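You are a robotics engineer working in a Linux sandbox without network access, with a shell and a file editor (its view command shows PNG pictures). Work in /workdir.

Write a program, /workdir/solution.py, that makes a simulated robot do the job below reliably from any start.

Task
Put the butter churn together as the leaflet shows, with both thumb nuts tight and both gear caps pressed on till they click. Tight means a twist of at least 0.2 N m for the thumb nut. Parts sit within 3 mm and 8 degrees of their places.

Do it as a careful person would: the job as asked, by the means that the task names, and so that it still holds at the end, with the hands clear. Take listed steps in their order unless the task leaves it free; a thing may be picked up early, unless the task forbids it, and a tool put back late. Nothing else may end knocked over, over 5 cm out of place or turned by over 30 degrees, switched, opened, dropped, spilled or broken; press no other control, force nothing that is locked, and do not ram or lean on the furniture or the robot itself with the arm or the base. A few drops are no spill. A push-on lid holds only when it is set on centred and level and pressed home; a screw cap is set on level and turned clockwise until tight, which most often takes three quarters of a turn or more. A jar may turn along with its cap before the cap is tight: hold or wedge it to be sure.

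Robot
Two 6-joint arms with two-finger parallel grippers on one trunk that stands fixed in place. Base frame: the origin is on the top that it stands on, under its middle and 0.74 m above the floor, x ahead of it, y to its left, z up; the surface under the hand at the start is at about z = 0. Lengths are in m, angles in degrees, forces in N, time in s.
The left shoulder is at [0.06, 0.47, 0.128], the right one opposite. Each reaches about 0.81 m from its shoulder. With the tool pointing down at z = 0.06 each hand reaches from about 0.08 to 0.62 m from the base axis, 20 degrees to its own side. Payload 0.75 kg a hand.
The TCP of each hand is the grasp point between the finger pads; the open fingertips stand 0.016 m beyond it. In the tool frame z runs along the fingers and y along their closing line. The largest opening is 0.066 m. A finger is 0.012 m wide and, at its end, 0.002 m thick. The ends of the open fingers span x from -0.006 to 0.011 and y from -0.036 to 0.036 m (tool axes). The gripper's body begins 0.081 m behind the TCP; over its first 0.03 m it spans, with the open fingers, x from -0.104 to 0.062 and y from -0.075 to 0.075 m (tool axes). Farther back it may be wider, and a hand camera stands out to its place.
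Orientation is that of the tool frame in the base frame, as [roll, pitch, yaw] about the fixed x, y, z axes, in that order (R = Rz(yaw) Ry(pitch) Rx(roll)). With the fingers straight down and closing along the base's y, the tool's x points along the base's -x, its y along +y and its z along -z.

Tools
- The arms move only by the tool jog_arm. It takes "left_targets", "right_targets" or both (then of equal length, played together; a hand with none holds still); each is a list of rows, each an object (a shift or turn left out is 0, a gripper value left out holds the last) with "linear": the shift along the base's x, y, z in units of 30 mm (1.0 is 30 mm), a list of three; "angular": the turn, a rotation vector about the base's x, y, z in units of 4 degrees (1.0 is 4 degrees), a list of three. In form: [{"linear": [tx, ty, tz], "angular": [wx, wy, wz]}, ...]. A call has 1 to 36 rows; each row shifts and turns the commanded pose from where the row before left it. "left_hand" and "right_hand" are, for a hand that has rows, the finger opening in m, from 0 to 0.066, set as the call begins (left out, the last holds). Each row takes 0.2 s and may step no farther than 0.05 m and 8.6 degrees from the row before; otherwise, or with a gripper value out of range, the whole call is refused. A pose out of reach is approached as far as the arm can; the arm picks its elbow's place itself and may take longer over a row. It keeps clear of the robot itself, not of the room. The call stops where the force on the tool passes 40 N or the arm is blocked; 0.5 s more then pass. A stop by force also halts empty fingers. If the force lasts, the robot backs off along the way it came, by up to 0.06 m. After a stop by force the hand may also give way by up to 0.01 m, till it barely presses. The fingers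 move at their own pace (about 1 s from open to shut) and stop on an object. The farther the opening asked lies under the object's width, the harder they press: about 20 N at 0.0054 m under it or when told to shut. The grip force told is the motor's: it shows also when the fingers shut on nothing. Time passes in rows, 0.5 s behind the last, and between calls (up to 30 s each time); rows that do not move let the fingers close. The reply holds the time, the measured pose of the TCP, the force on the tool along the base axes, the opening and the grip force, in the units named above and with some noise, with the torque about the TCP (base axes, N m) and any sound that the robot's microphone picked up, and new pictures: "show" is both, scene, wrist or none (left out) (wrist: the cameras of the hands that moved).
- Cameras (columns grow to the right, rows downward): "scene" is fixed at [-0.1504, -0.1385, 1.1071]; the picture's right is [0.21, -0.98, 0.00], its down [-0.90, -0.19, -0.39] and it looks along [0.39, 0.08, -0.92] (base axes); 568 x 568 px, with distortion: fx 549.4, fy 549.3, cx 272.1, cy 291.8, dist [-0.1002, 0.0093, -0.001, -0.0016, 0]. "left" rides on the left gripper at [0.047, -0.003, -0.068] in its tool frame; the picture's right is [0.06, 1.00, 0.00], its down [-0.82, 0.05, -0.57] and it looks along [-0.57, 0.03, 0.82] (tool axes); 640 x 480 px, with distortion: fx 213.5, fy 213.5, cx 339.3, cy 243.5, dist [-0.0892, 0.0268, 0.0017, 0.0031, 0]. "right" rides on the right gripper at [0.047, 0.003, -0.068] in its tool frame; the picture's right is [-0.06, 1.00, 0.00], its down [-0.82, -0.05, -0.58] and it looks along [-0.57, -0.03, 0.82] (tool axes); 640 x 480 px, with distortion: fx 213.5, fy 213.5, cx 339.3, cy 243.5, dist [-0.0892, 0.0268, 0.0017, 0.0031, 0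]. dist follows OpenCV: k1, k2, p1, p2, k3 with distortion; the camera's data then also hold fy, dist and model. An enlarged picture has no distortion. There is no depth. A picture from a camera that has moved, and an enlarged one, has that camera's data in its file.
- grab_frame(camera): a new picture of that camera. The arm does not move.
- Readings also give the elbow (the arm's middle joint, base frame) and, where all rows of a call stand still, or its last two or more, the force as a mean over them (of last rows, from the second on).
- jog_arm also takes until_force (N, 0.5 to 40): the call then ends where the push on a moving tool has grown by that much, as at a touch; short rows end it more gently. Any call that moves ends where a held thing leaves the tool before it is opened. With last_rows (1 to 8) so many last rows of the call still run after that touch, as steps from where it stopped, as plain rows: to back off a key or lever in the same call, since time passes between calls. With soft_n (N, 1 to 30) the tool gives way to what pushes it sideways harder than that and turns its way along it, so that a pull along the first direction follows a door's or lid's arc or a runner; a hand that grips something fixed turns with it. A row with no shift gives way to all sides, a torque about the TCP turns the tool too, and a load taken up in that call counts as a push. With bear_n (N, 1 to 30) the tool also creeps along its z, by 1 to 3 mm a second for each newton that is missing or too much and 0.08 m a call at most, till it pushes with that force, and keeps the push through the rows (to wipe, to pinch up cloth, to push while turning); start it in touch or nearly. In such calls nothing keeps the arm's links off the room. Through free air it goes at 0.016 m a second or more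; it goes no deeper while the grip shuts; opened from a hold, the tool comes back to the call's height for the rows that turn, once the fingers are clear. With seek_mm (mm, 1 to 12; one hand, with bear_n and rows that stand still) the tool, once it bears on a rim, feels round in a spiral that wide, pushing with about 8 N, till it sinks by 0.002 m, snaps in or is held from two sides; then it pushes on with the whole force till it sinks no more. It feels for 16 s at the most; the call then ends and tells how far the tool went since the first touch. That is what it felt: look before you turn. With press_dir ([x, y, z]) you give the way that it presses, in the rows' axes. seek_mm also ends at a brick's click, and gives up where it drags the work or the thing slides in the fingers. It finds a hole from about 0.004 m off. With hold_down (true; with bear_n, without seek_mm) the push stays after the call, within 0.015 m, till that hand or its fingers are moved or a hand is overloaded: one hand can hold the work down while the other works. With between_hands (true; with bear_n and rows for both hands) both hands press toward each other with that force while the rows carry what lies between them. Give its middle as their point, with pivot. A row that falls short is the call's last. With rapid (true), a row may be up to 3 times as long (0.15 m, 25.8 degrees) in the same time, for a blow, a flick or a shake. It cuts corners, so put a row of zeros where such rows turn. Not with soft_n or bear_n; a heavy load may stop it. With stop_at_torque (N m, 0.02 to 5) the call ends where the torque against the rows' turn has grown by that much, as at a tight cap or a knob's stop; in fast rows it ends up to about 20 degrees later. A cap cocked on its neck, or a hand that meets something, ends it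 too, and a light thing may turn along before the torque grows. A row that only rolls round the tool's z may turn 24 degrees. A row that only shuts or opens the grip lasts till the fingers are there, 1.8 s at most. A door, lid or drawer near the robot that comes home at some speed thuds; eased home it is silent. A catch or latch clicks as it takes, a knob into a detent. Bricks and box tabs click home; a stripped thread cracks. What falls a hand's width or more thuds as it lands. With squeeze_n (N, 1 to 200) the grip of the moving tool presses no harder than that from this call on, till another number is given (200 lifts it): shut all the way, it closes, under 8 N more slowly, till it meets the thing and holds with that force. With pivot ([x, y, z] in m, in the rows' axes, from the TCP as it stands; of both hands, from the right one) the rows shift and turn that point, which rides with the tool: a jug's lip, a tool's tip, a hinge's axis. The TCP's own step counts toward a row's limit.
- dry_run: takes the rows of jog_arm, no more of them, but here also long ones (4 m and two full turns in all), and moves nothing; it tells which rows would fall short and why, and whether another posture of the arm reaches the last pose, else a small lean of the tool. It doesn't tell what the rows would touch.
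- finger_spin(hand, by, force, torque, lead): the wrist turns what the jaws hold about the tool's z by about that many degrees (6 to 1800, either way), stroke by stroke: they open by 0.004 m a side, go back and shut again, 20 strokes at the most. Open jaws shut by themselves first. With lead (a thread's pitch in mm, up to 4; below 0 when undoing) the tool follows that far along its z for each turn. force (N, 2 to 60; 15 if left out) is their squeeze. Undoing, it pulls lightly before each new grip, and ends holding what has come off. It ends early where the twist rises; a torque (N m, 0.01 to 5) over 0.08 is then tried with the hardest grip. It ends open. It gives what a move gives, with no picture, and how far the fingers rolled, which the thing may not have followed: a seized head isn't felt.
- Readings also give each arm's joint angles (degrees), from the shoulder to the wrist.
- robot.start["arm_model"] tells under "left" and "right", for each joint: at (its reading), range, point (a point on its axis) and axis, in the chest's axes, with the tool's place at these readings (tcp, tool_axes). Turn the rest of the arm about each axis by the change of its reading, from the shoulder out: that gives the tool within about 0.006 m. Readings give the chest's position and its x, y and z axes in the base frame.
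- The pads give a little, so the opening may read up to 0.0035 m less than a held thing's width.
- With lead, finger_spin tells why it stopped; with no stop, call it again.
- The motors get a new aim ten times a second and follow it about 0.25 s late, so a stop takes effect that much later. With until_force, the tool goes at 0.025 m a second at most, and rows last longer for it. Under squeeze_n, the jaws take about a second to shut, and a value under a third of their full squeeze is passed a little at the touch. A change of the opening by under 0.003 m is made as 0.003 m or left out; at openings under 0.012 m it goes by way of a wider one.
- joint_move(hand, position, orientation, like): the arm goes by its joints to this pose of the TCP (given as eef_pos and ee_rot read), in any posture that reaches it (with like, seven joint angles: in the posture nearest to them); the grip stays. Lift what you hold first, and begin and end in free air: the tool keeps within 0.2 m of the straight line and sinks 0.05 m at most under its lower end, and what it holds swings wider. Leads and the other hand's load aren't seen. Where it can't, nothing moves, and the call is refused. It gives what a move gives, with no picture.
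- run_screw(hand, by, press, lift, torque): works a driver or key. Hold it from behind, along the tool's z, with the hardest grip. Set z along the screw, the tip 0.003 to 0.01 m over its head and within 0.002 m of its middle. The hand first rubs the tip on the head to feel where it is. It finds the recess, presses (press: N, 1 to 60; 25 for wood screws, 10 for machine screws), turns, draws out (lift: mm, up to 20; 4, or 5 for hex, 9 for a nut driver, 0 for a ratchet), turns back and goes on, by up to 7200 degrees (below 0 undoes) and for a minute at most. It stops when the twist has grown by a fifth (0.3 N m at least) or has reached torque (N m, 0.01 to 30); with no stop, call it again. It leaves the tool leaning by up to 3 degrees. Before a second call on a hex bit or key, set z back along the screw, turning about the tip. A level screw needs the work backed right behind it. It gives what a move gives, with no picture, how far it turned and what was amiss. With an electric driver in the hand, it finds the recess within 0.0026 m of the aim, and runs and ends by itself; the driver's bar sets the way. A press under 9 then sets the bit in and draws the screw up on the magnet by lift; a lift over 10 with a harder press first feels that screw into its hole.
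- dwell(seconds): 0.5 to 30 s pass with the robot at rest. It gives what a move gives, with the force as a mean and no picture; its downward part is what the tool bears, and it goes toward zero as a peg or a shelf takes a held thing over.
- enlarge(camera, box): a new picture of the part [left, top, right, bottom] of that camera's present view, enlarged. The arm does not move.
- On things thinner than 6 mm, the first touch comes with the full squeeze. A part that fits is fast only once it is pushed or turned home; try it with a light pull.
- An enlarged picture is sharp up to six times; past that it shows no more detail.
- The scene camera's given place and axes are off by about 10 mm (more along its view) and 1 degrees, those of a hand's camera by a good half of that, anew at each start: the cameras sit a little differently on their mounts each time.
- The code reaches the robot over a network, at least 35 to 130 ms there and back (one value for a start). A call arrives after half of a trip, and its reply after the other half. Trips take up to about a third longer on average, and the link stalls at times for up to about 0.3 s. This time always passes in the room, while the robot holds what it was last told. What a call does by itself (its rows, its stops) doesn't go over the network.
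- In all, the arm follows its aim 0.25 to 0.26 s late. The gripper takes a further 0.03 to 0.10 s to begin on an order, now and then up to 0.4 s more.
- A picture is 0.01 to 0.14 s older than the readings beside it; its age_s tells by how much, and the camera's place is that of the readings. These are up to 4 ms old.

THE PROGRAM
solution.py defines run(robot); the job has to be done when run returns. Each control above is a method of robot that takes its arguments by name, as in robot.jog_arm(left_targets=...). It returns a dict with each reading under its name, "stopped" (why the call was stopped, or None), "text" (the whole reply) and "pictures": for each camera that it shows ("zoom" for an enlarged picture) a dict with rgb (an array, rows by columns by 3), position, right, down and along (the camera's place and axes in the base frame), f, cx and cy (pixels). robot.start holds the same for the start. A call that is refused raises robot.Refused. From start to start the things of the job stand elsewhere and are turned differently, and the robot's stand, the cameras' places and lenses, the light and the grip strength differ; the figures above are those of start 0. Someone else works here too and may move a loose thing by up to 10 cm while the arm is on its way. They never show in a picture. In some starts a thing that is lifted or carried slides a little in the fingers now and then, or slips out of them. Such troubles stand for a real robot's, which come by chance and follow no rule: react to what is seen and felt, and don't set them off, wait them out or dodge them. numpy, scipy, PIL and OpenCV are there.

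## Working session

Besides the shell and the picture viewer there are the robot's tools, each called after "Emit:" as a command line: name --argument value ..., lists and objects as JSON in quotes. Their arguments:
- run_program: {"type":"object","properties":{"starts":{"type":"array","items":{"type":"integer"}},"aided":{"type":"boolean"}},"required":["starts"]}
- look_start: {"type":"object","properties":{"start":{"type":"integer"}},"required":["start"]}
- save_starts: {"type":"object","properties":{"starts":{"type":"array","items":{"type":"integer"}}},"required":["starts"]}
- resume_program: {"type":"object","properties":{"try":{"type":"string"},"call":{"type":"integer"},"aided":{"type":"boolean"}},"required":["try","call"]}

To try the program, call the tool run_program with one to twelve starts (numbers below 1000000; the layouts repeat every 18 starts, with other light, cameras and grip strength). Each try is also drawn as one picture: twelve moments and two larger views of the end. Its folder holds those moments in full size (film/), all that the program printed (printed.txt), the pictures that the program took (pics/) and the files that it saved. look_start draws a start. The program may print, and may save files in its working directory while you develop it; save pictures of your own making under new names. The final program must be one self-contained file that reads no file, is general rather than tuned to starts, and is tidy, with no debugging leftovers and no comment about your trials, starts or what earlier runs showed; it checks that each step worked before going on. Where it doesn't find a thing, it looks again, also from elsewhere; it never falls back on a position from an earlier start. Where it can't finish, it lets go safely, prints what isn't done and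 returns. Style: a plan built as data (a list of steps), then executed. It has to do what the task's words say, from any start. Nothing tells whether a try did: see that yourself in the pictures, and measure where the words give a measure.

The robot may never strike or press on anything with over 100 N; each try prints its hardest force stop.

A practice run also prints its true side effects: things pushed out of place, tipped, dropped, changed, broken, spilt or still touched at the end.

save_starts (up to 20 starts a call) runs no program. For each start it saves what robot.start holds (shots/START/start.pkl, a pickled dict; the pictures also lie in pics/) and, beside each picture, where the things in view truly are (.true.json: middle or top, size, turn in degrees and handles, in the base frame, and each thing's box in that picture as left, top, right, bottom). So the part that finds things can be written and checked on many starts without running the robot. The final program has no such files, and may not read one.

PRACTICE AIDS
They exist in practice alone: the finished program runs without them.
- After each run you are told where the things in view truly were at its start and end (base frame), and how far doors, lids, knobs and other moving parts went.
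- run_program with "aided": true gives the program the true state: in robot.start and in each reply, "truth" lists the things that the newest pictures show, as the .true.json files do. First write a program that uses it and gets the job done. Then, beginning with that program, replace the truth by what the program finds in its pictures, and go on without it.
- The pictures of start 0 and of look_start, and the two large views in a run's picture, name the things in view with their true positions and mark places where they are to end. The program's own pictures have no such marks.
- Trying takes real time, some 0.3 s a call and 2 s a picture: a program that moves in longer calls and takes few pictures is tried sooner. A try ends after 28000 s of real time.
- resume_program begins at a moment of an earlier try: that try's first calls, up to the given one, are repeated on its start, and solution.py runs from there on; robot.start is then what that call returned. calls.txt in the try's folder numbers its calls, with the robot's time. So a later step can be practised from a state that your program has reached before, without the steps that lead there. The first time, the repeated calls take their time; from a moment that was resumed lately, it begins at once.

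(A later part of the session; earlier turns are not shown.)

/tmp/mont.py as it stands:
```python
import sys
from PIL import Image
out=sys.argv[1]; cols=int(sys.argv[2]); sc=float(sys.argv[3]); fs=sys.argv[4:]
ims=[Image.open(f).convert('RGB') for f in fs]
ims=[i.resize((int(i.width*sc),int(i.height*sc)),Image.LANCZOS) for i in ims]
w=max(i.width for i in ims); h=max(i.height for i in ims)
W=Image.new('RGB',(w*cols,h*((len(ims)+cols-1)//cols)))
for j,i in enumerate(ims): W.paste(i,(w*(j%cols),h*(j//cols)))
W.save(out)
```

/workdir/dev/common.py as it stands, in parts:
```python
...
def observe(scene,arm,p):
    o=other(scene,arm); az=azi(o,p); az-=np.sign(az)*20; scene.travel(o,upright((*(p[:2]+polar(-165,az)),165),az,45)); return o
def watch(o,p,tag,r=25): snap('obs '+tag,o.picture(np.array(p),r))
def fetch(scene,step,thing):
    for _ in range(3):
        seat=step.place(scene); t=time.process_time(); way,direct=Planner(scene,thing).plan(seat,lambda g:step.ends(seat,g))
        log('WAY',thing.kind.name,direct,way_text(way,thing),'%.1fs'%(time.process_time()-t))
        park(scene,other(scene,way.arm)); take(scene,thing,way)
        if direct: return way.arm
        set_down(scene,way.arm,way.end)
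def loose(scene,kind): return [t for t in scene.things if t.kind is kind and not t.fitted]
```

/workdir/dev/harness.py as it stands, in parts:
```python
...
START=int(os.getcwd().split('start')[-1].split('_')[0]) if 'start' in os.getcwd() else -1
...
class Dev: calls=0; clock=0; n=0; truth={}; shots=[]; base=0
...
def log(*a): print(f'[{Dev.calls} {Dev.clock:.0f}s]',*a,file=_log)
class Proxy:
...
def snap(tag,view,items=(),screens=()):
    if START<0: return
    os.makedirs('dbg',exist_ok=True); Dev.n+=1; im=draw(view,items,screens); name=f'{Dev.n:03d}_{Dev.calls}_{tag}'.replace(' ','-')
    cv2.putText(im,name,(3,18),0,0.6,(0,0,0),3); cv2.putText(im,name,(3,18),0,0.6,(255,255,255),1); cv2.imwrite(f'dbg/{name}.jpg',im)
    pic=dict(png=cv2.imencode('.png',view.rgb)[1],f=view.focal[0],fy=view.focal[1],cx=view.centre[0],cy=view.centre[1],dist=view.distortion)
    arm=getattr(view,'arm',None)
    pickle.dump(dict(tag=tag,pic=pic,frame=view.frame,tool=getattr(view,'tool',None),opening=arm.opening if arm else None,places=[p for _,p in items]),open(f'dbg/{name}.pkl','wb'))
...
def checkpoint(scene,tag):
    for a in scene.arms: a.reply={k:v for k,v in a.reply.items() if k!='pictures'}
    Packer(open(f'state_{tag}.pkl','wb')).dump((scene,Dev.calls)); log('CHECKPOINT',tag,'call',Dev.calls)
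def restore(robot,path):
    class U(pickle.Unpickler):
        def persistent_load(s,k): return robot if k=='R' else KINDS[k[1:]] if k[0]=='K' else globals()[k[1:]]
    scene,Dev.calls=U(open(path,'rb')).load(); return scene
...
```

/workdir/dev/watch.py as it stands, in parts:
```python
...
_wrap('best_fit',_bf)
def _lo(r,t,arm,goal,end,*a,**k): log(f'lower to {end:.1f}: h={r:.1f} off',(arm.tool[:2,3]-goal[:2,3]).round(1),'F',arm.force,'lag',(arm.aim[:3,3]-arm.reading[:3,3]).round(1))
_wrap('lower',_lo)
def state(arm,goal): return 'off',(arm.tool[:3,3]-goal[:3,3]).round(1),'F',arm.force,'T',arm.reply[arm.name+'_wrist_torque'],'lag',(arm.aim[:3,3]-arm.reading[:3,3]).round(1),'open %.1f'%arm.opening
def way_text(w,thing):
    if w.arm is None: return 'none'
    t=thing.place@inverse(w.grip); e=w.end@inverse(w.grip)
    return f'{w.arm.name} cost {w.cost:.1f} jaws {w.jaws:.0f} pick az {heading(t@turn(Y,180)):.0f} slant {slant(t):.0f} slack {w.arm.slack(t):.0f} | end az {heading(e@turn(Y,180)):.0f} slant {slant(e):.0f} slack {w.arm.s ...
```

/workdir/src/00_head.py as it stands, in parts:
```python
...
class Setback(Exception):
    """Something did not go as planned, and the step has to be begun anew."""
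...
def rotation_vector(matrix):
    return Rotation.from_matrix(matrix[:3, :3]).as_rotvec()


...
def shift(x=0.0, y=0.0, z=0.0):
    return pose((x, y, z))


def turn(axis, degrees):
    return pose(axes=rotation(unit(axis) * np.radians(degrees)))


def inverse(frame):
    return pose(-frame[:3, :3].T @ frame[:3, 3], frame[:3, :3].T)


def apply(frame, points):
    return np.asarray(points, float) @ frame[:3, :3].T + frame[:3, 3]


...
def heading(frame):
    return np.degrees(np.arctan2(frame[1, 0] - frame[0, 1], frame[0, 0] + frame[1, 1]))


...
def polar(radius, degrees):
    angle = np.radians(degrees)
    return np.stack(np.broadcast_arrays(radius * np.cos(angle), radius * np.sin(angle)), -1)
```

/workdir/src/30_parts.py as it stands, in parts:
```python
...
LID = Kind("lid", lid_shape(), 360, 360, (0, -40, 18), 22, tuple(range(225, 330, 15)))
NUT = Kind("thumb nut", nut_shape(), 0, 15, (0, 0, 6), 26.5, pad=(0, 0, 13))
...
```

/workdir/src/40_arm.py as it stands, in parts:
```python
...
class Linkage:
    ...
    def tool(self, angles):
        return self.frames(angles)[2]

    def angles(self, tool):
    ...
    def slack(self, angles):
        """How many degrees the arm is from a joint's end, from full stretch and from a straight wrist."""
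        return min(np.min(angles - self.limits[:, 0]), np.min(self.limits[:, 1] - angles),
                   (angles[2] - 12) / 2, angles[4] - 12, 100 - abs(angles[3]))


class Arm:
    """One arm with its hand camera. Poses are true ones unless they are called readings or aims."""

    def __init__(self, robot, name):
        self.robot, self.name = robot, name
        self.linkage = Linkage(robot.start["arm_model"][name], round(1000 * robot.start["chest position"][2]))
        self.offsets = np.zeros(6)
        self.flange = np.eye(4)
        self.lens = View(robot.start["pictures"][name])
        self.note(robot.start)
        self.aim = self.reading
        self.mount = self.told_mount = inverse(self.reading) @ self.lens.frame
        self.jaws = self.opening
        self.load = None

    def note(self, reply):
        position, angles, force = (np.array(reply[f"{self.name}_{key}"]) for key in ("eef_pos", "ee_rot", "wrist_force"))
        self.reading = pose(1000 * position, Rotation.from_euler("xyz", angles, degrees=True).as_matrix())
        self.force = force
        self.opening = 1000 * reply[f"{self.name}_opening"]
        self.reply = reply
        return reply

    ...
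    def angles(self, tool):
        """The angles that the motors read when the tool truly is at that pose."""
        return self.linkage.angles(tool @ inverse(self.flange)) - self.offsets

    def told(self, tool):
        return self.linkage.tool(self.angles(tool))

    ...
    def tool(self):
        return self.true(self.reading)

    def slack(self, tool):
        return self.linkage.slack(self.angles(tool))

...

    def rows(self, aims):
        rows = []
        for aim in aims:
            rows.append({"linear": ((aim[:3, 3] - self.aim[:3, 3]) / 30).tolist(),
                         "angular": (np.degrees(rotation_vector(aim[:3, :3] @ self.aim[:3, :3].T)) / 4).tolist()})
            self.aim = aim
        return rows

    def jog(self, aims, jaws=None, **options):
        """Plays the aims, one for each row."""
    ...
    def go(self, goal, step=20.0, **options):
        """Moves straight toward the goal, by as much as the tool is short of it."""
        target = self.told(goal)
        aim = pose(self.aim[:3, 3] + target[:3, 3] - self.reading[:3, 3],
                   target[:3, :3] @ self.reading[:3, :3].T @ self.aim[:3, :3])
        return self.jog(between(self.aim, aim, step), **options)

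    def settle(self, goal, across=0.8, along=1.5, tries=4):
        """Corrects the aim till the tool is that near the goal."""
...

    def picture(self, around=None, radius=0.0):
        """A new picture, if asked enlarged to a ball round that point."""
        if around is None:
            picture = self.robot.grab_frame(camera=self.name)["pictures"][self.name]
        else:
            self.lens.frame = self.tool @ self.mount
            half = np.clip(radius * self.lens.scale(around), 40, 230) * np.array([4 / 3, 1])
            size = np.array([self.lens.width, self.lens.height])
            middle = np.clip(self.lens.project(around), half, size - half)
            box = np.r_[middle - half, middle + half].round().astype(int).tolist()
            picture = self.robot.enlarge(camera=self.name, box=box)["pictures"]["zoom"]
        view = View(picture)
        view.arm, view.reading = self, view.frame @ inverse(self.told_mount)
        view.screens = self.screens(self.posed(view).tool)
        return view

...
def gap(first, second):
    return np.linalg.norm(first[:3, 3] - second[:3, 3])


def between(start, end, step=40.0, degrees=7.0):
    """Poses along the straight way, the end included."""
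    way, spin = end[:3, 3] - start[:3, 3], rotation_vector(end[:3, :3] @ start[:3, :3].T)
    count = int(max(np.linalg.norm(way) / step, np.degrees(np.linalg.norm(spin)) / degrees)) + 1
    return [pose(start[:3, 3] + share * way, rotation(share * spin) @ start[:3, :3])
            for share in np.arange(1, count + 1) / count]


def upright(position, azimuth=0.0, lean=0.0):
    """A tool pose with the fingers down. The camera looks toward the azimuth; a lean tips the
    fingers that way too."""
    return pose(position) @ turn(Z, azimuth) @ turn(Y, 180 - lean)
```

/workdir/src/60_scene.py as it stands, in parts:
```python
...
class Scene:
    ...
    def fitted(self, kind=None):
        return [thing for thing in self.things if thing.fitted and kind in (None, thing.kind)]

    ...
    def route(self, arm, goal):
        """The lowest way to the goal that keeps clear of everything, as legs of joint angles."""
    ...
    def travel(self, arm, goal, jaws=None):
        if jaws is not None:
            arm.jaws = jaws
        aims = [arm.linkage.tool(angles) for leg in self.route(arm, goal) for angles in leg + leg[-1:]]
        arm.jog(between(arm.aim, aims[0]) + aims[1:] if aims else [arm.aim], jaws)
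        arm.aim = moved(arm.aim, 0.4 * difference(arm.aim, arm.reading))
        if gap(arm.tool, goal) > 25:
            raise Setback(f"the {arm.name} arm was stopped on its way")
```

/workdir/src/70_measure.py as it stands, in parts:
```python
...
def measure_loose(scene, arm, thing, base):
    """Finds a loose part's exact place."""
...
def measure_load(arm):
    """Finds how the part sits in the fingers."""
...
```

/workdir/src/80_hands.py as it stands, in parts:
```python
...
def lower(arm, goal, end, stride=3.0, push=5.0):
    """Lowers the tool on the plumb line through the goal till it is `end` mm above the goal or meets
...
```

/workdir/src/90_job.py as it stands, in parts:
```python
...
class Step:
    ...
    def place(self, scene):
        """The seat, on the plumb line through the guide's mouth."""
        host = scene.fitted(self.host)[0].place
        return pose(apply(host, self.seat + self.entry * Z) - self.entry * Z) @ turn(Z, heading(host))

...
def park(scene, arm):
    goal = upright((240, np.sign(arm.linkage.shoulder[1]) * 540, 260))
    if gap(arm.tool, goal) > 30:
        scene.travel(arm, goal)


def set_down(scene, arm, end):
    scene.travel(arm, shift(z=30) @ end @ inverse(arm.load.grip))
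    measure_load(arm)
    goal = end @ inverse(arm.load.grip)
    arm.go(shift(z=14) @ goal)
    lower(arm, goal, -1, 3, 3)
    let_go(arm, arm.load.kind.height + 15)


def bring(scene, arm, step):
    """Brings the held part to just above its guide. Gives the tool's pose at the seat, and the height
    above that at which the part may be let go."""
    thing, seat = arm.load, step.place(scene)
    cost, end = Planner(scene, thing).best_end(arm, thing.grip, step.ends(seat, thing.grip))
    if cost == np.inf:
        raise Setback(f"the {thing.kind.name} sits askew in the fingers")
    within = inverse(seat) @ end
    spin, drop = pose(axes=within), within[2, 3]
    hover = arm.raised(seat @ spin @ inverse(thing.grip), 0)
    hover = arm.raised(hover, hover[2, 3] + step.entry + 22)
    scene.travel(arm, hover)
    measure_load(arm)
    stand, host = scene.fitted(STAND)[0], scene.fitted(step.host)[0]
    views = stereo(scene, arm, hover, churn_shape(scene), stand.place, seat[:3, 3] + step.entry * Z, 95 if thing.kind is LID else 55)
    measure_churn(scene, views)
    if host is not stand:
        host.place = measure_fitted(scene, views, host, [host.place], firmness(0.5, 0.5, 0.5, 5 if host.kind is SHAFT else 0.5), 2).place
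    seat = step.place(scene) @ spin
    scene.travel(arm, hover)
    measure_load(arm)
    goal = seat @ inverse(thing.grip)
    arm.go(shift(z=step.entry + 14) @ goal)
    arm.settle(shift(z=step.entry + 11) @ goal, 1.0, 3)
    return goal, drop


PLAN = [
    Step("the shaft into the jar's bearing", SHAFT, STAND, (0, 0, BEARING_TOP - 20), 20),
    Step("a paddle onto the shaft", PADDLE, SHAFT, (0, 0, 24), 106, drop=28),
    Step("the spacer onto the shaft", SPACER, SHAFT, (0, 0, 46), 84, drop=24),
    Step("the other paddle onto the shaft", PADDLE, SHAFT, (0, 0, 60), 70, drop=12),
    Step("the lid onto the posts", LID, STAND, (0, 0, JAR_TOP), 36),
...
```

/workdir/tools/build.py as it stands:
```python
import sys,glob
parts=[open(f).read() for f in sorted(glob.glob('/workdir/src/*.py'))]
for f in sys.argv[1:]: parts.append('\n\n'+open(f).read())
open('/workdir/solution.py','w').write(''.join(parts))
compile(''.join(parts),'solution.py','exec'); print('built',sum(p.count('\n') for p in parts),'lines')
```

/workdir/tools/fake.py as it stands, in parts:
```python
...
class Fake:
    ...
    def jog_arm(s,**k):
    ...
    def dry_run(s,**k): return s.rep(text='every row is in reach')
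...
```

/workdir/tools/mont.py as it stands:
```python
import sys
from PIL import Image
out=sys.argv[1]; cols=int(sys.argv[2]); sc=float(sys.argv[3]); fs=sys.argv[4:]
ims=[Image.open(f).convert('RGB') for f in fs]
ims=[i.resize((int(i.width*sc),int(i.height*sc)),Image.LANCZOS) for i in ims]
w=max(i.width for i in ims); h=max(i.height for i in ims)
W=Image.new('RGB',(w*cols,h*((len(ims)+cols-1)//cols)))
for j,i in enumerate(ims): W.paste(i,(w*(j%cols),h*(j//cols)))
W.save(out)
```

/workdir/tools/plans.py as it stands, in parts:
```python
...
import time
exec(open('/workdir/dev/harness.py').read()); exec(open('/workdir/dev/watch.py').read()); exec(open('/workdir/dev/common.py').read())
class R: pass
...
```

View /tmp/m.png

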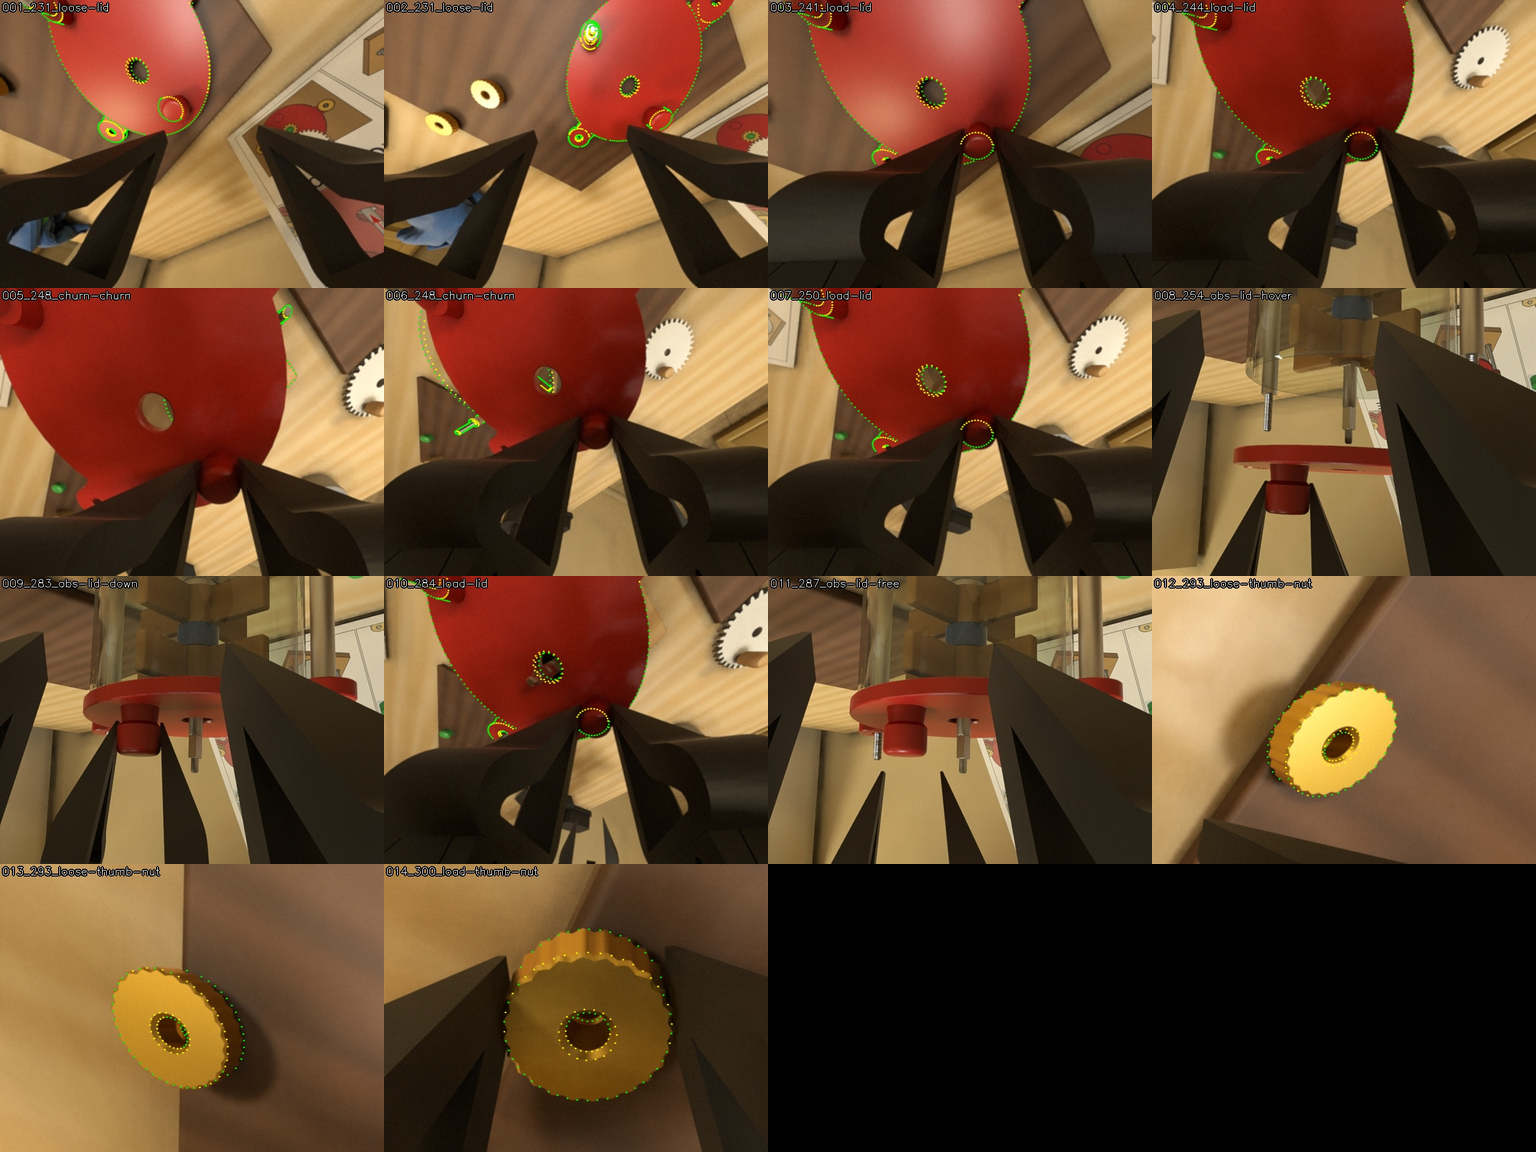

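```bash
cd /workdir; cat >> dev/watch.py <<'E'
_jog=Arm.jog
def _j(s,aims,jaws=None,**k):
    r=_jog(s,aims,jaws,**k)
    if getattr(Dev,'goal',None) is not None: log('     ',*state(s,Dev.goal),'rot',(np.degrees(rotation_vector(s.tool[:3,:3]@Dev.goal[:3,:3].T))).round(1))
    return r
Arm.jog=_j
E
cat > dev/e5.py <<'E'
def run(robot):
    robot=Proxy(robot); scene=restore(robot,f'/workdir/runs/012_start{START}/state_lid.pkl'); L,R=scene.arms
    lid=scene.fitted(LID)[0]; park(scene,L)
    # contact on the knob's top with shut fingers
    p=apply(lid.place,(0,-40,29.5)); g=upright(p,60)@shift(-4,0,-16); scene.travel(R,shift(z=30)@g,0); Dev.goal=g; R.go(shift(z=16)@g)
    log('steps')
    for i in range(14):
        R.jog([shift(z=-2)@R.aim])
        if R.force[2]>22: break
    R.go(shift(z=25)@g); R.go(shift(z=15)@g); log('until 3'); R.jog([shift(z=-1.5*(i+1))@R.aim for i in range(20)],until_force=3); R.jog([R.aim]*2)
    R.go(shift(z=25)@g); R.go(shift(z=8)@g); log('bear 4'); R.jog([R.aim]*10,bear_n=4); R.jog([R.aim]*2); log('bear 15'); R.jog([R.aim]*10,bear_n=15); R.jog([R.aim]*2)
    R.go(shift(z=40)@g); Dev.goal=None
    th=loose(scene,NUT)[1]; step=PLAN[6]
    for az in (20,60):
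        scene.travel(R,upright(th.middle+[*polar(-60,az),30],az,45),66); v=R.picture(th.middle,25); snap('nut side',v)
    arm=fetch(scene,step,th); checkpoint(scene,'held'); goal,drop=bring(scene,arm,step); c=step.place(scene)[:3,3]
    o=observe(scene,arm,c); watch(o,c+25*Z,'nut hover',20); checkpoint(scene,'hover'); Dev.goal=goal
    lower(arm,goal,0,2,4); watch(o,c+20*Z,'nut touch',20); checkpoint(scene,f'touch')
    for k in range(6):
        arm.note(robot.finger_spin(hand=arm.name,by=720,lead=1.0,torque=0.3)); log('spun',*state(arm,goal),'az',heading(arm.tool@turn(Y,180))); watch(o,c+15*Z,'nut spun',20); arm.aim=arm.reading
E
python3 tools/build.py dev/harness.py dev/watch.py dev/common.py dev/e5.py; grep -n "^28[5-8] " runs/012_start12/calls.txt; head -3 runs/012_start12/calls.txt
```

```text
built 1511 lines
285:285 282.1 s jog_arm
286:286 283.7 s jog_arm
287:287 283.8 s enlarge
288:288 289.6 s jog_arm
1 2.8 s jog_arm
2 6.4 s jog_arm
3 6.4 s enlarge
```

Emit:
resume_program --try "012_start12" --call 287

```text
start 12: the program crashed; ended at 322 s after 29 calls; force stops 0; side effects: none; picture: runs/013_start12/film.png
truly, at the start (base frame, m): churn stand middle [0.268, 0.01, 0.072], turned -90.0 degrees; dasher shaft middle [0.347, 0.372, 0.081], turned -84.0 degrees; churn paddle middle [0.215, 0.338, 0.023], turned -84.0 degrees; churn paddle middle [0.308, 0.204, 0.023], turned -148.0 degrees; paddle spacer middle [0.113, 0.211, 0.007], turned -170.0 degrees; churn lid middle [0.354, -0.211, 0.031], turned 92.0 degrees; shaft bushing middle [0.16, 0.095, 0.008], turned -112.0 degrees; small gear middle [0.327, -0.472, 0.006], turned 38.0 degrees; crank wheel middle [0.11, -0.162, 0.023], turned 125.0 degrees; gear cap middle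 [0.378, 0.303, 0.019], turned 143.0 degrees; thumb nut middle [0.228, -0.384, 0.019], turned 91.0 degrees; gear cap middle [0.376, 0.055, 0.007], turned -112.0 degrees; thumb nut middle [0.255, -0.315, 0.019], turned 108.0 degrees; dasher board middle [0.281, 0.281, 0.018], turned -84.0 degrees; lid board middle [0.298, -0.256, 0.006], turned -87.0 degrees; churn leaflet middle [0.568, 0.002, 0.133], turned -91.0 degrees
truly, at the end (base frame, m): churn stand middle [0.267, 0.011, 0.072], turned -91.0 degrees; dasher shaft middle [0.267, 0.011, 0.091], turned -95.0 degrees; churn paddle middle [0.267, 0.011, 0.061], turned -94.0 degrees; churn paddle middle [0.268, 0.011, 0.097], turned 175.0 degrees; paddle spacer middle [0.267, 0.012, 0.079], turned -158.0 degrees; churn lid middle [0.268, 0.01, 0.137], turned -90.0 degrees; shaft bushing middle [0.16, 0.095, 0.008], turned -112.0 degrees; small gear middle [0.327, -0.472, 0.006], turned 38.0 degrees; crank wheel middle [0.11, -0.162, 0.023], turned 125.0 degrees; gear cap middle [0.378, 0.303, 0.019], turned 143.0 degrees; thumb nut middle [0.228, -0.384, 0.019], turned 91.0 degrees; gear cap middle [0.376, 0.055, 0.007], turned -112.0 degrees; thumb nut middle [0.255, -0.315, 0.019], turned 108.0 degrees; lid board middle [0.298, -0.256, 0.006], turned -87.0 degrees; napkin middle [0.333, 0.66, 0.022], its own corners [[0.332, 0.554, 0.001], [0.273, 0.622, 0.001], [0.4, 0.739, 0.001], [0.357, 0.665, 0.043]], 23% lying open; blue t-shirt middle [0.288, -0.616, 0.028], its own corners (two of the hem, then the upper outer ends) [[0.225, -0.598, 0.002], [0.254, -0.685, 0.002], [0.284, -0.712, 0.001], [0.244, -0.534, 0.001]], the middle of its top edge [0.388, -0.637, 0.002], 20% lying open
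Traceback (most recent call last):
  File "solution.py", line 1506, in run
    scene.travel(R,upright(th.middle+[*polar(-60,az),30],az,45),66); v=R.picture(th.middle,25); snap('nut side',v)
    ~~~~~~~~~~~~^^^^^^^^^^^^^^^^^^^^^^^^^^^^^^^^^^^^^^^^^^^^^^^^^^^
  File "solution.py", line 1042, in travel
    raise Setback(f"the {arm.name} arm was stopped on its way")
<run_path>.Setback: the right arm was stopped on its way
```

```bash
cd /workdir; cat runs/013_start12/log.txt | cut -c1-220
```

```text
[290 294s]       off [-0.7  3.6  6.5] F [2.  4.8 1.1] T [-0.03, 0.0, 0.02] lag [-7.8  2.5 19.5] open 0.0 rot [-0.7  0.4  0. ]
[290 294s] steps
[291 295s]       off [-0.3  3.9  5.1] F [1.9 5.2 0.3] T [-0.03, 0.05, -0.02] lag [-8.1  2.2 18.9] open 0.0 rot [-0.7  0.3  0.1]
[292 296s]       off [-0.5  3.4  1.2] F [1.9 4.9 1.5] T [-0.02, 0.03, -0.02] lag [-7.9  2.7 20.8] open 0.0 rot [-0.8  0.4  0.1]
[293 296s]       off [-0.4  3.5  0.9] F [1.9 4.7 1.9] T [-0.04, 0.02, 0.0] lag [-8.   2.6 19.1] open 0.0 rot [-0.8  0.3  0.1]
[294 297s]       off [-0.5  3.4  0.9] F [2.2 5.8 3.4] T [-0.04, 0.01, 0.0] lag [-7.9  2.7 17.1] open 0.0 rot [-0.4  0.2  0. ]
[295 298s]       off [-0.5  3.5  0.9] F [0.6 4.3 4.4] T [-0.06, 0.03, 0.04] lag [-7.9  2.6 15.1] open 0.0 rot [-0.4  0.2  0. ]
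[296 299s]       off [-0.5  3.5  0.9] F [0.5 3.3 6. ] T [-0.07, 0.02, -0.01] lag [-7.9  2.7 13.2] open 0.0 rot [0.  0.1 0. ]
[297 300s]       off [-0.6  3.4  0.9] F [1.1 3.4 6.6] T [-0.08, 0.04, 0.0] lag [-7.8  2.8 11.2] open 0.0 rot [0.2 0.  0.1]
[298 300s]       off [-0.6  3.4  0.9] F [0.2 3.9 8.3] T [-0.1, 0.02, -0.02] lag [-7.8  2.8  9.2] open 0.0 rot [ 0.4 -0.1  0.1]
[299 301s]       off [-0.5  3.2  1. ] F [0.9 2.8 8.5] T [-0.05, 0.02, -0.02] lag [-7.8  3.   7.2] open 0.0 rot [ 0.8 -0.2  0.1]
[300 302s]       off [-0.6  3.2  1. ] F [0.5 1.9 9.7] T [-0.11, 0.02, -0.04] lag [-7.7  3.   5.2] open 0.0 rot [ 0.9 -0.3  0.1]
[301 303s]       off [-0.6  3.2  1. ] F [ 0.5  2.7 10.5] T [-0.11, 0.06, -0.04] lag [-7.7  3.   3.2] open 0.0 rot [ 1.1 -0.3  0.1]
[302 303s]       off [-0.7  3.1  1. ] F [ 0.3  2.3 12. ] T [-0.07, 0.04, 0.04] lag [-7.6  3.1  1.2] open 0.0 rot [ 1.4 -0.4  0.1]
[303 304s]       off [-0.7  3.   1.1] F [-0.5  2.7 12.2] T [-0.16, 0.08, -0.02] lag [-7.6  3.2 -0.8] open 0.0 rot [ 1.6 -0.5  0.1]
[304 305s]       off [-0.7  3.   1.1] F [-0.5  1.5 14.5] T [-0.18, 0.03, 0.01] lag [-7.6  3.2 -2.8] open 0.0 rot [ 1.6 -0.5  0.1]
[305 306s]       off [-1.1 -1.9  9.8] F [-1.2 -5.8 -0.9] T [0.03, 0.01, -0.04] lag [-6.4  5.1 12.3] open 0.0 rot [-1.7  0.3  0.3]
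[306 307s]       off [ 0.3  0.5 10.5] F [-1.1 -1.3 -0.3] T [-0.04, -0.04, 0.02] lag [-6.8  4.6 16.7] open 0.0 rot [-0.8  0.3  0.2]
[306 307s] until 3
[307 308s]   >> jog_arm stopped in row 3 (right hand): the force on the tool changed by as much as was asked; the commanded pose now lies on the row's line, as far along as the tool got stopped in row 3 (right hand): the
[307 308s]       off [1.  1.8 7.8] F [-0.7 -0.3 -0.1] T [0.05, 0.0, 0.04] lag [0. 0. 0.] open 0.0 rot [-0.5  0.2  0.2]
[308 309s]       off [0.9 1.4 7.9] F [0.9 1.6 0.3] T [0.0, 0.05, 0.01] lag [ 0.1  0.4 -0.1] open 0.0 rot [-0.6  0.2  0.2]
[309 310s]       off [ 0.9 -0.3 17.8] F [ 0.3 -1.1 -2.3] T [0.01, 0.04, 0.02] lag [-0.8  0.7  7. ] open 0.0 rot [-0.7  0.3 -0.1]
[310 310s]       off [ 1.3  0.  10.4] F [2.5 5.2 0.7] T [0.01, 0.0, 0.01] lag [-2.   0.7  4.6] open 0.0 rot [ 0.3 -0.1 -0.1]
[310 310s] bear 4
[311 313s]       off [1.1 0.2 0.9] F [1.6 3.7 5.6] T [-0.07, 0.04, 0.02] lag [-1.7  0.6 14.2] open 0.0 rot [ 1.2 -0.4 -0. ]
[312 314s]       off [1.1 0.2 0.9] F [1.3 3.5 5.6] T [-0.05, 0.03, 0.04] lag [-1.7  0.6 14.2] open 0.0 rot [ 1.2 -0.4 -0. ]
[312 314s] bear 15
[313 316s]       off [ 0.7 -0.2  1.1] F [-0.8 -1.  15.6] T [-0.22, 0.09, -0.02] lag [-1.3  1.1 14.2] open 0.0 rot [ 3. -1. -0.]
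[314 317s]       off [ 0.7 -0.2  1.1] F [ 0.1 -0.7 15.1] T [-0.22, 0.06, -0.01] lag [-1.3  1.1 14.2] open 0.0 rot [ 3. -1. -0.]
[315 318s]       off [ 0.3 -1.7 22.1] F [-1.7 -4.4 -2.3] T [0.01, 0.03, -0.04] lag [0. 0. 0.] open 0.0 rot [-1.8  0.6 -0.1]
[316 322s]   >> jog_arm None right hand out of reach, approached as far as the arm can: row 17 (row 17: the arm would meet the robot's body; short by 0.017 m and 1.0 degrees)
```

```bash
cd /workdir
python3 - <<'E'
s=open('src/40_arm.py').read()
a=s.index("    def rows(self, aims):"); b=s.index("    def picture(self")
s=s[:a]+'''    def play(self, steps, jaws=None, **options):
        """Moves the command by the steps, one for each row: a shift and a rotation vector in base axes."""
        if jaws is not None:
            self.jaws = float(np.clip(jaws, 0, 66))
            options[f"{self.name}_hand"] = self.jaws / 1000
        rows = [{"linear": (step[:3] / 30).tolist(), "angular": (np.degrees(step[3:]) / 4).tolist()} for step in np.array(steps)]
        for first in range(0, len(rows), 36):
            if self.note(self.robot.jog_arm(**{f"{self.name}_targets": rows[first:first + 36]}, **options))["stopped"]:
                break
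        return self.reply

    def follow(self, readings, jaws=None, **options):
        return self.play([change(*pair) for pair in zip([self.reading] + readings, readings)], jaws, **options)

    def go(self, goal, stride=20.0, **options):
        """Moves straight toward the goal, by as much as the tool is short of it."""
        return self.follow(between(self.reading, self.told(goal), stride), **options)

    def nudge(self, way, twist=(0, 0, 0)):
        return self.play([np.r_[way, twist]])

    def hold(self, rows, **options):
        return self.play(np.zeros((rows, 6)), **options)

    def grip(self, jaws, **options):
        """Opens or shuts the fingers and waits for them."""
        return self.hold(2 + int(abs(jaws - self.opening) / 15), jaws=jaws, **options)

'''+s[b:]
s=s.replace("        self.aim = self.reading\n","")
s=s.replace("unless they are called readings or aims","unless they are called readings")
s=s.replace('''def between(start, end, step=40.0, degrees=7.0):
    """Poses along the straight way, the end included."""
    way, spin = end[:3, 3] - start[:3, 3], rotation_vector(end[:3, :3] @ start[:3, :3].T)
    count = int(max(np.linalg.norm(way) / step, np.degrees(np.linalg.norm(spin)) / degrees)) + 1
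''','''def change(start, end):
    """The shift and the rotation vector, in base axes, from one pose to another."""
    return np.r_[end[:3, 3] - start[:3, 3], rotation_vector(end[:3, :3] @ start[:3, :3].T)]


def between(start, end, stride):
    """Poses along the straight way, the end included."""
    way, spin = np.split(change(start, end), 2)
    count = int(max(np.linalg.norm(way) / stride, np.degrees(np.linalg.norm(spin)) / 7)) + 1
''')
open('src/40_arm.py','w').write(s)
s=open('src/60_scene.py').read()
a=s.index("        aims = [arm.linkage.tool")
s=s[:a]+'''        arm.follow([arm.linkage.tool(angles) for leg in self.route(arm, goal) for angles in leg + leg[-1:]] or [arm.reading], jaws)
        if arm.reply["stopped"] or gap(arm.tool, goal) > 30:
            raise Setback(f"the {arm.name} arm was stopped on its way")
'''
open('src/60_scene.py','w').write(s)
E
cat > src/80_hands.py <<'E'


# ---------------------------------------------------------------- taking and fitting

class Descent:
    """Lowers a tool on the plumb line through its goal. The arm is soft, so it has met something
    when it falls behind its command."""

    def __init__(self, arm, goal):
        self.arm, self.goal = arm, goal
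        self.behind = 0.0

    @property
    def height(self):
        return self.arm.tool[2, 3] - self.goal[2, 3]

    @property
    def astray(self):
        return np.linalg.norm(self.arm.tool[:2, 3] - self.goal[:2, 3])

    def step(self, down, steering=0.5):
        before, miss = self.height, change(self.arm.tool, self.goal)
        self.arm.nudge(np.r_[steering * miss[:2], -down], 0.5 * miss[3:] * (steering > 0))
        self.behind = max(0.0, self.behind + down - (before - self.height))
        if self.arm.reply["stopped"]:
            raise Setback("the hand was stopped on its way down")

    def approach(self, height, within):
        """Comes down through free air to that height, and at most `within` mm off the line."""
        for _ in range(3):
            for _ in range(16):
                room = self.height - height
                if room < 1.5 and self.astray < within or room < -1:
                    break
                self.step(np.clip(room / (1.5 if self.astray < within else 3), 0, 10), 0.6)
            self.behind = 0.0
            if self.astray < within:
                return
            self.arm.nudge(12 * Z)

    def sink(self, height, stride=3.0, steering=0.0, patience=8.0):
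        """Goes on down to that height; False if something stops the tool first."""
        force = self.arm.force[2]
        while self.height > height + 0.4:
            if self.behind > patience or self.arm.force[2] > force + patience:
                return False
            self.step(np.clip(self.height - height + 0.5, 1.5, stride), steering * (self.behind < 3))
            self.behind *= 0.9
        return True

    def ease(self):
        self.arm.nudge(self.behind * Z)
        self.behind = 0.0


def take(scene, thing, way):
    """Looks closely at the part, pinches it and lifts it."""
    arm, kind = way.arm, thing.kind
    top = apply(thing.place, kind.hull.corners)[:, 2].max()
    rise = top + 6 - apply(thing.place, kind.grip)[2]
    hover = shift(z=rise + 22) @ thing.place @ inverse(way.grip)
    scene.travel(arm, hover, 66)
    measure_loose(scene, arm, thing, hover)
    tool = thing.place @ inverse(way.grip)
    scene.travel(arm, shift(z=rise + 18) @ tool, way.jaws)
    descent = Descent(arm, tool)
    descent.approach(rise, 1.5)
    if not descent.sink(0.3, 6, 0.5) and descent.height > 3:
        raise Setback(f"the fingers met something beside the {kind.name}")
    descent.ease()
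    thing.grip, arm.load = inverse(arm.tool) @ thing.place, thing
    arm.grip(0)
    measure_load(arm)
    arm.go(shift(z=40) @ tool, 8)


def let_go(arm, rise):
    thing = arm.load
    thing.place = arm.tool @ thing.grip
    thing.grip = arm.load = None
    arm.grip(thing.kind.width + 8)
    arm.go(shift(z=rise) @ arm.tool, 12)
E
python3 - <<'E'
s=open('/workdir/src/90_job.py').read()
s=s.replace('''    arm.go(shift(z=14) @ goal)
    lower(arm, goal, -1, 3, 3)
''','''    descent = Descent(arm, goal)
    descent.approach(8, 3)
    descent.sink(-2, patience=5)
    descent.ease()
''')
s=s.replace('''    arm.go(shift(z=step.entry + 14) @ goal)
    arm.settle(shift(z=step.entry + 11) @ goal, 1.0, 3)
    return goal, drop
''','''    descent = Descent(arm, goal)
    descent.approach(step.entry + 3.5, 0.7)
    return descent, drop
''')
open('/workdir/src/90_job.py','w').write(s)
s=open('/workdir/dev/watch.py').read()
s=s[:s.index("def _lo(")]+'''def state(arm,goal): return 'off',(arm.tool[:3,3]-goal[:3,3]).round(1),'F',arm.force,'rot',(np.degrees(rotation_vector(arm.tool[:3,:3]@goal[:3,:3].T))).round(1),'open %.1f'%arm.opening
'''+s[s.index("def way_text"):s.index("_jog=Arm.jog")]+'''
def _meth(cls,name,after):
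    f=getattr(cls,name)
    def g(s,*a,**k):
        n=Dev.calls; r=f(s,*a,**k); after(s,r,Dev.calls-n,*a,**k); return r
    setattr(cls,name,g)
_meth(Descent,'approach',lambda s,r,n,h,w: log(f'approach {h:.1f} in {n}:',*state(s.arm,s.goal)))
_meth(Descent,'sink',lambda s,r,n,h,*a,**k: log(f'sink {h:.1f} {r} in {n}:',*state(s.arm,s.goal),'behind %.1f'%s.behind))
_meth(Descent,'step',lambda s,r,n,d,*a: getattr(Dev,'verbose',0) and log(f'     {d:.1f}',*state(s.arm,s.goal),'behind %.1f'%s.behind))
'''
open('/workdir/dev/watch.py','w').write(s)
E
cat > dev/e5.py <<'E'
def run(robot):
    robot=Proxy(robot); scene=restore(robot,f'/workdir/runs/012_start{START}/state_lid.pkl'); L,R=scene.arms
    lid=scene.fitted(LID)[0]; park(scene,L); park(scene,R)
    rng=np.random.default_rng(0); out=[]
    while len(out)<150:
        p=np.r_[R.linkage.shoulder[:2]+polar(rng.uniform(110,330),rng.uniform(-70,100)),rng.choice([20,30,60,120,200])]; t=upright(p,rng.uniform(-180,180),rng.choice([0,0,10,20,30,40,50,-20,-40]))
        a=R.linkage.angles(t)
        if R.linkage.slack(a)<3: continue
        a0=R.linkage.angles(R.reading); ps=[R.reading]+[R.linkage.tool(a0+(a-a0)*k/6) for k in range(1,7)]
        rows=[{"linear":(s[:3]/30).tolist(),"angular":(np.degrees(s[3:])/4).tolist()} for s in [change(*q) for q in zip(ps,ps[1:])]]
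        out.append((t,robot.dry_run(right_targets=rows)['text']))
    pickle.dump(out,open('dry.pkl','wb'))
    th=loose(scene,NUT)[1]; step=PLAN[6]; Dev.verbose=1
    arm=fetch(scene,step,th); checkpoint(scene,'held'); D,drop=bring(scene,arm,step); c=step.place(scene)[:3,3]
    o=observe(scene,arm,c); watch(o,c+25*Z,'nut hover',20); checkpoint(scene,'hover')
    D.sink(0,2); watch(o,c+20*Z,'nut touch',20); D.ease(); checkpoint(scene,f'touch')
    for k in range(6):
        arm.note(robot.finger_spin(hand=arm.name,by=720,lead=1.0,torque=0.3)); log('spun',*state(arm,D.goal)); watch(o,c+15*Z,'nut spun',20)
E
python3 tools/build.py dev/harness.py dev/watch.py dev/common.py dev/e5.py
```

```text
built 1539 lines
```

Emit:
resume_program --try "012_start12" --call 287

```text
start 12: the program ran to its end; ended at 381 s after 203 calls; force stops 0; side effects: none; picture: runs/014_start12/film.png
truly, at the start (base frame, m): churn stand middle [0.268, 0.01, 0.072], turned -90.0 degrees; dasher shaft middle [0.347, 0.372, 0.081], turned -84.0 degrees; churn paddle middle [0.215, 0.338, 0.023], turned -84.0 degrees; churn paddle middle [0.308, 0.204, 0.023], turned -148.0 degrees; paddle spacer middle [0.113, 0.211, 0.007], turned -170.0 degrees; churn lid middle [0.354, -0.211, 0.031], turned 92.0 degrees; shaft bushing middle [0.16, 0.095, 0.008], turned -112.0 degrees; small gear middle [0.327, -0.472, 0.006], turned 38.0 degrees; crank wheel middle [0.11, -0.162, 0.023], turned 125.0 degrees; gear cap middle [0.378, 0.303, 0.019], turned 143.0 degrees; thumb nut middle [0.228, -0.384, 0.019], turned 91.0 degrees; gear cap middle [0.376, 0.055, 0.007], turned -112.0 degrees; thumb nut middle [0.255, -0.315, 0.019], turned 108.0 degrees; dasher board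 middle [0.281, 0.281, 0.018], turned -84.0 degrees; lid board middle [0.298, -0.256, 0.006], turned -87.0 degrees; churn leaflet middle [0.568, 0.002, 0.133], turned -91.0 degrees
truly, at the end (base frame, m): churn stand middle [0.267, 0.011, 0.072], turned -91.0 degrees; dasher shaft middle [0.267, 0.011, 0.091], turned -95.0 degrees; churn paddle middle [0.267, 0.011, 0.061], turned -94.0 degrees; churn paddle middle [0.268, 0.011, 0.097], turned 175.0 degrees; paddle spacer middle [0.267, 0.012, 0.079], turned -158.0 degrees; churn lid middle [0.269, 0.01, 0.137], turned -91.0 degrees; shaft bushing middle [0.16, 0.095, 0.008], turned -112.0 degrees; small gear middle [0.327, -0.472, 0.006], turned 38.0 degrees; crank wheel middle [0.11, -0.162, 0.023], turned 125.0 degrees; gear cap middle [0.378, 0.303, 0.019], turned 143.0 degrees; thumb nut middle [0.228, -0.384, 0.019], turned 91.0 degrees; gear cap middle [0.376, 0.055, 0.007], turned -112.0 degrees; thumb nut middle [0.31, -0.104, 0.013], turned 114.0 degrees; lid board middle [0.299, -0.256, 0.006], turned -87.0 degrees; dasher board middle [0.281, 0.281, 0.018], turned -84.0 degrees; churn leaflet middle [0.568, 0.002, 0.133], turned -91.0 degrees
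```

```bash
cd /workdir; cat runs/014_start12/log.txt | cut -c1-330; python3 tools/mont.py /tmp/m.png 4 0.6 $(ls runs/014_start12/dbg/*.jpg | head -12)
```

```text
[439 294s] WAY thumb nut True right cost 7.9 jaws 42 pick az 48 slant 0 slack 37 | end az 134 slant 0 slack 29 at [273. -70. 126.] 0.7s
[444 309s] fit loose thumb nut s=0.45 n=164 d= [-2.77 -4.98  1.09  0.53  0.1   0.75] at [ 260.6 -316.1   13.1] tilt 0.5 0.1s
[446 312s]      7.8 off [-0.9  1.1 28.9] F [-0.4  1.2  0.3] rot [ 0.4 -0.4 -0.4] open 42.9 behind 0.0
[447 313s]      10.0 off [ 0.4  1.7 19.7] F [0.  1.7 1.2] rot [ 0.3 -0.3 -0.2] open 42.9 behind 0.7
[448 314s]      1.9 off [ 0.2  0.9 17.9] F [ 1.1 -0.3  1.1] rot [ 0.2 -0.2 -0.2] open 42.9 behind 0.8
[449 315s]      2.6 off [ 0.4  0.6 15. ] F [-0.3  0.6  1.8] rot [0.  0.1 0.4] open 42.9 behind 0.6
[449 315s] approach 14.0 in 4: off [ 0.4  0.6 15. ] F [-0.3  0.6  1.8] rot [0.  0.1 0.4] open 42.9
[450 316s]      6.0 off [-0.   0.2  9.1] F [0.2 0.6 0.5] rot [-0.1  0.3  0.4] open 42.9 behind 0.0
[451 316s]      6.0 off [-1.2 -0.8  3.7] F [-0.3  0.   0.4] rot [-0.2  0.3  0.3] open 42.9 behind 0.7
[452 317s]      3.9 off [ 0.1 -0.4 -0.3] F [ 0.3 -0.1  1.8] rot [ 0.1  0.  -0.1] open 42.9 behind 0.5
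[452 317s] sink 0.3 True in 3: off [ 0.1 -0.4 -0.3] F [ 0.3 -0.1  1.8] rot [ 0.1  0.  -0.1] open 42.9 behind 0.4
[455 320s] fit load thumb nut s=0.54 n=80 d= [ 0.2  -1.08  0.64 -1.19 -1.08  1.5 ] at [ 262.  -316.7   13.3] tilt 1.1 0.0s
[456 322s] CHECKPOINT held call 456
[458 326s] fit load thumb nut s=0.45 n=81 d= [ 0.66 -1.19 -1.17 -1.65 -1.1   1.1 ] at [276.6 -65.3 163.6] tilt 3.5 0.0s
[462 330s] fit churn churn s=0.30 n=767 d= [ 0.11 -0.09 -0.01 -0.78  0.7   0.82] at [273.5   7.3  -0.3] tilt 1.1 0.4s
[464 333s] fit load thumb nut s=0.46 n=81 d= [ 0.   -0.08 -0.12 -0.27  0.    0.14] at [268.1 -70.7 170.6] tilt 2.8 0.0s
[465 334s]      8.1 off [-4.2  0.6 36.9] F [-2.1 -2.8 -2.4] rot [1.1 1.  0.4] open 25.5 behind 0.0
[466 334s]      5.4 off [ 0.3  1.7 34.9] F [ 0.9  0.1 -0.2] rot [1.3 0.1 0.4] open 25.5 behind 3.4
[467 335s]      4.7 off [ 0.9  0.2 31.2] F [0.1 0.6 0.3] rot [ 0.8 -0.1  0.1] open 25.5 behind 4.4
[468 336s]      3.5 off [ 1.4 -0.9 28.3] F [1.  0.9 0.4] rot [ 0.4 -0.2 -0.3] open 25.5 behind 5.0
[469 337s]      2.5 off [ 1.1 -1.4 23. ] F [-1.  -1.5  0. ] rot [-0.4  0.1 -0.4] open 25.5 behind 2.2
[470 338s]      0.7 off [ 1.5 -0.1 21.8] F [0.2 1.  0.7] rot [-0.   0.  -0.2] open 25.5 behind 1.7
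[471 338s]      0.3 off [ 0.3  0.1 20.9] F [0.4 1.5 0.7] rot [-0.2  0.1 -0.1] open 25.5 behind 1.2
[471 338s] approach 20.8 in 7: off [ 0.3  0.1 20.9] F [0.4 1.5 0.7] rot [-0.2  0.1 -0.1] open 25.5
[473 344s] CHECKPOINT hover call 473
[474 345s]      2.0 off [-0.1  0.6 20. ] F [0.5 0.4 4. ] rot [-0.2  0.  -0. ] open 25.5 behind 1.1
[475 346s]      2.0 off [ 0.3  0.4 19.5] F [1.5 0.6 7.6] rot [ 0.  -0.2 -0. ] open 25.3 behind 2.4
[476 346s]      2.0 off [ 0.4  0.3 19.3] F [ 1.7  1.  10. ] rot [ 0.1 -0.3  0. ] open 25.3 behind 4.0
[476 346s] sink 0.0 False in 3: off [ 0.4  0.3 19.3] F [ 1.7  1.  10. ] rot [ 0.1 -0.3  0. ] open 25.3 behind 3.6
[478 347s] CHECKPOINT touch call 478
[479 370s]   >> finger_spin the grip shut on nothing heard: thud | fingers rolled: 220.0 | strokes: 2 | stopped: the grip shut on nothing
[479 370s] spun off [-0.7  1.  18.1] F [-0.2  0.1  0.6] rot [  1.5  -1.5 -39.4] open 0.0
[481 372s]   >> finger_spin the jaws are shut, and hold nothing fingers rolled: 0.0 | strokes: 0 | stopped: the jaws are shut, and hold nothing
[481 372s] spun off [-0.8  0.9 18. ] F [0.  0.2 0.9] rot [  1.5  -1.5 -39.4] open 0.0
[483 374s]   >> finger_spin the jaws are shut, and hold nothing fingers rolled: 0.0 | strokes: 0 | stopped: the jaws are shut, and hold nothing
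[483 374s] spun off [-0.8  0.8 17.8] F [ 0.3  0.3 -0.6] rot [  1.4  -1.4 -39.4] open 0.0
[485 376s]   >> finger_spin the jaws are shut, and hold nothing fingers rolled: 0.0 | strokes: 0 | stopped: the jaws are shut, and hold nothing
[485 376s] spun off [-0.8  0.7 17.6] F [ 0.7  1.  -0.3] rot [  1.3  -1.4 -39.4] open 0.0
[487 378s]   >> finger_spin the jaws are shut, and hold nothing fingers rolled: 0.0 | strokes: 0 | stopped: the jaws are shut, and hold nothing
[487 378s] spun off [-0.9  0.7 17.5] F [-0.6  1.   0. ] rot [  1.3  -1.4 -39.4] open 0.0
[489 380s]   >> finger_spin the jaws are shut, and hold nothing fingers rolled: 0.0 | strokes: 0 | stopped: the jaws are shut, and hold nothing
[489 380s] spun off [-1.   0.7 17.2] F [ 0.8  0.1 -1. ] rot [  1.3  -1.4 -39.4] open 0.0
```

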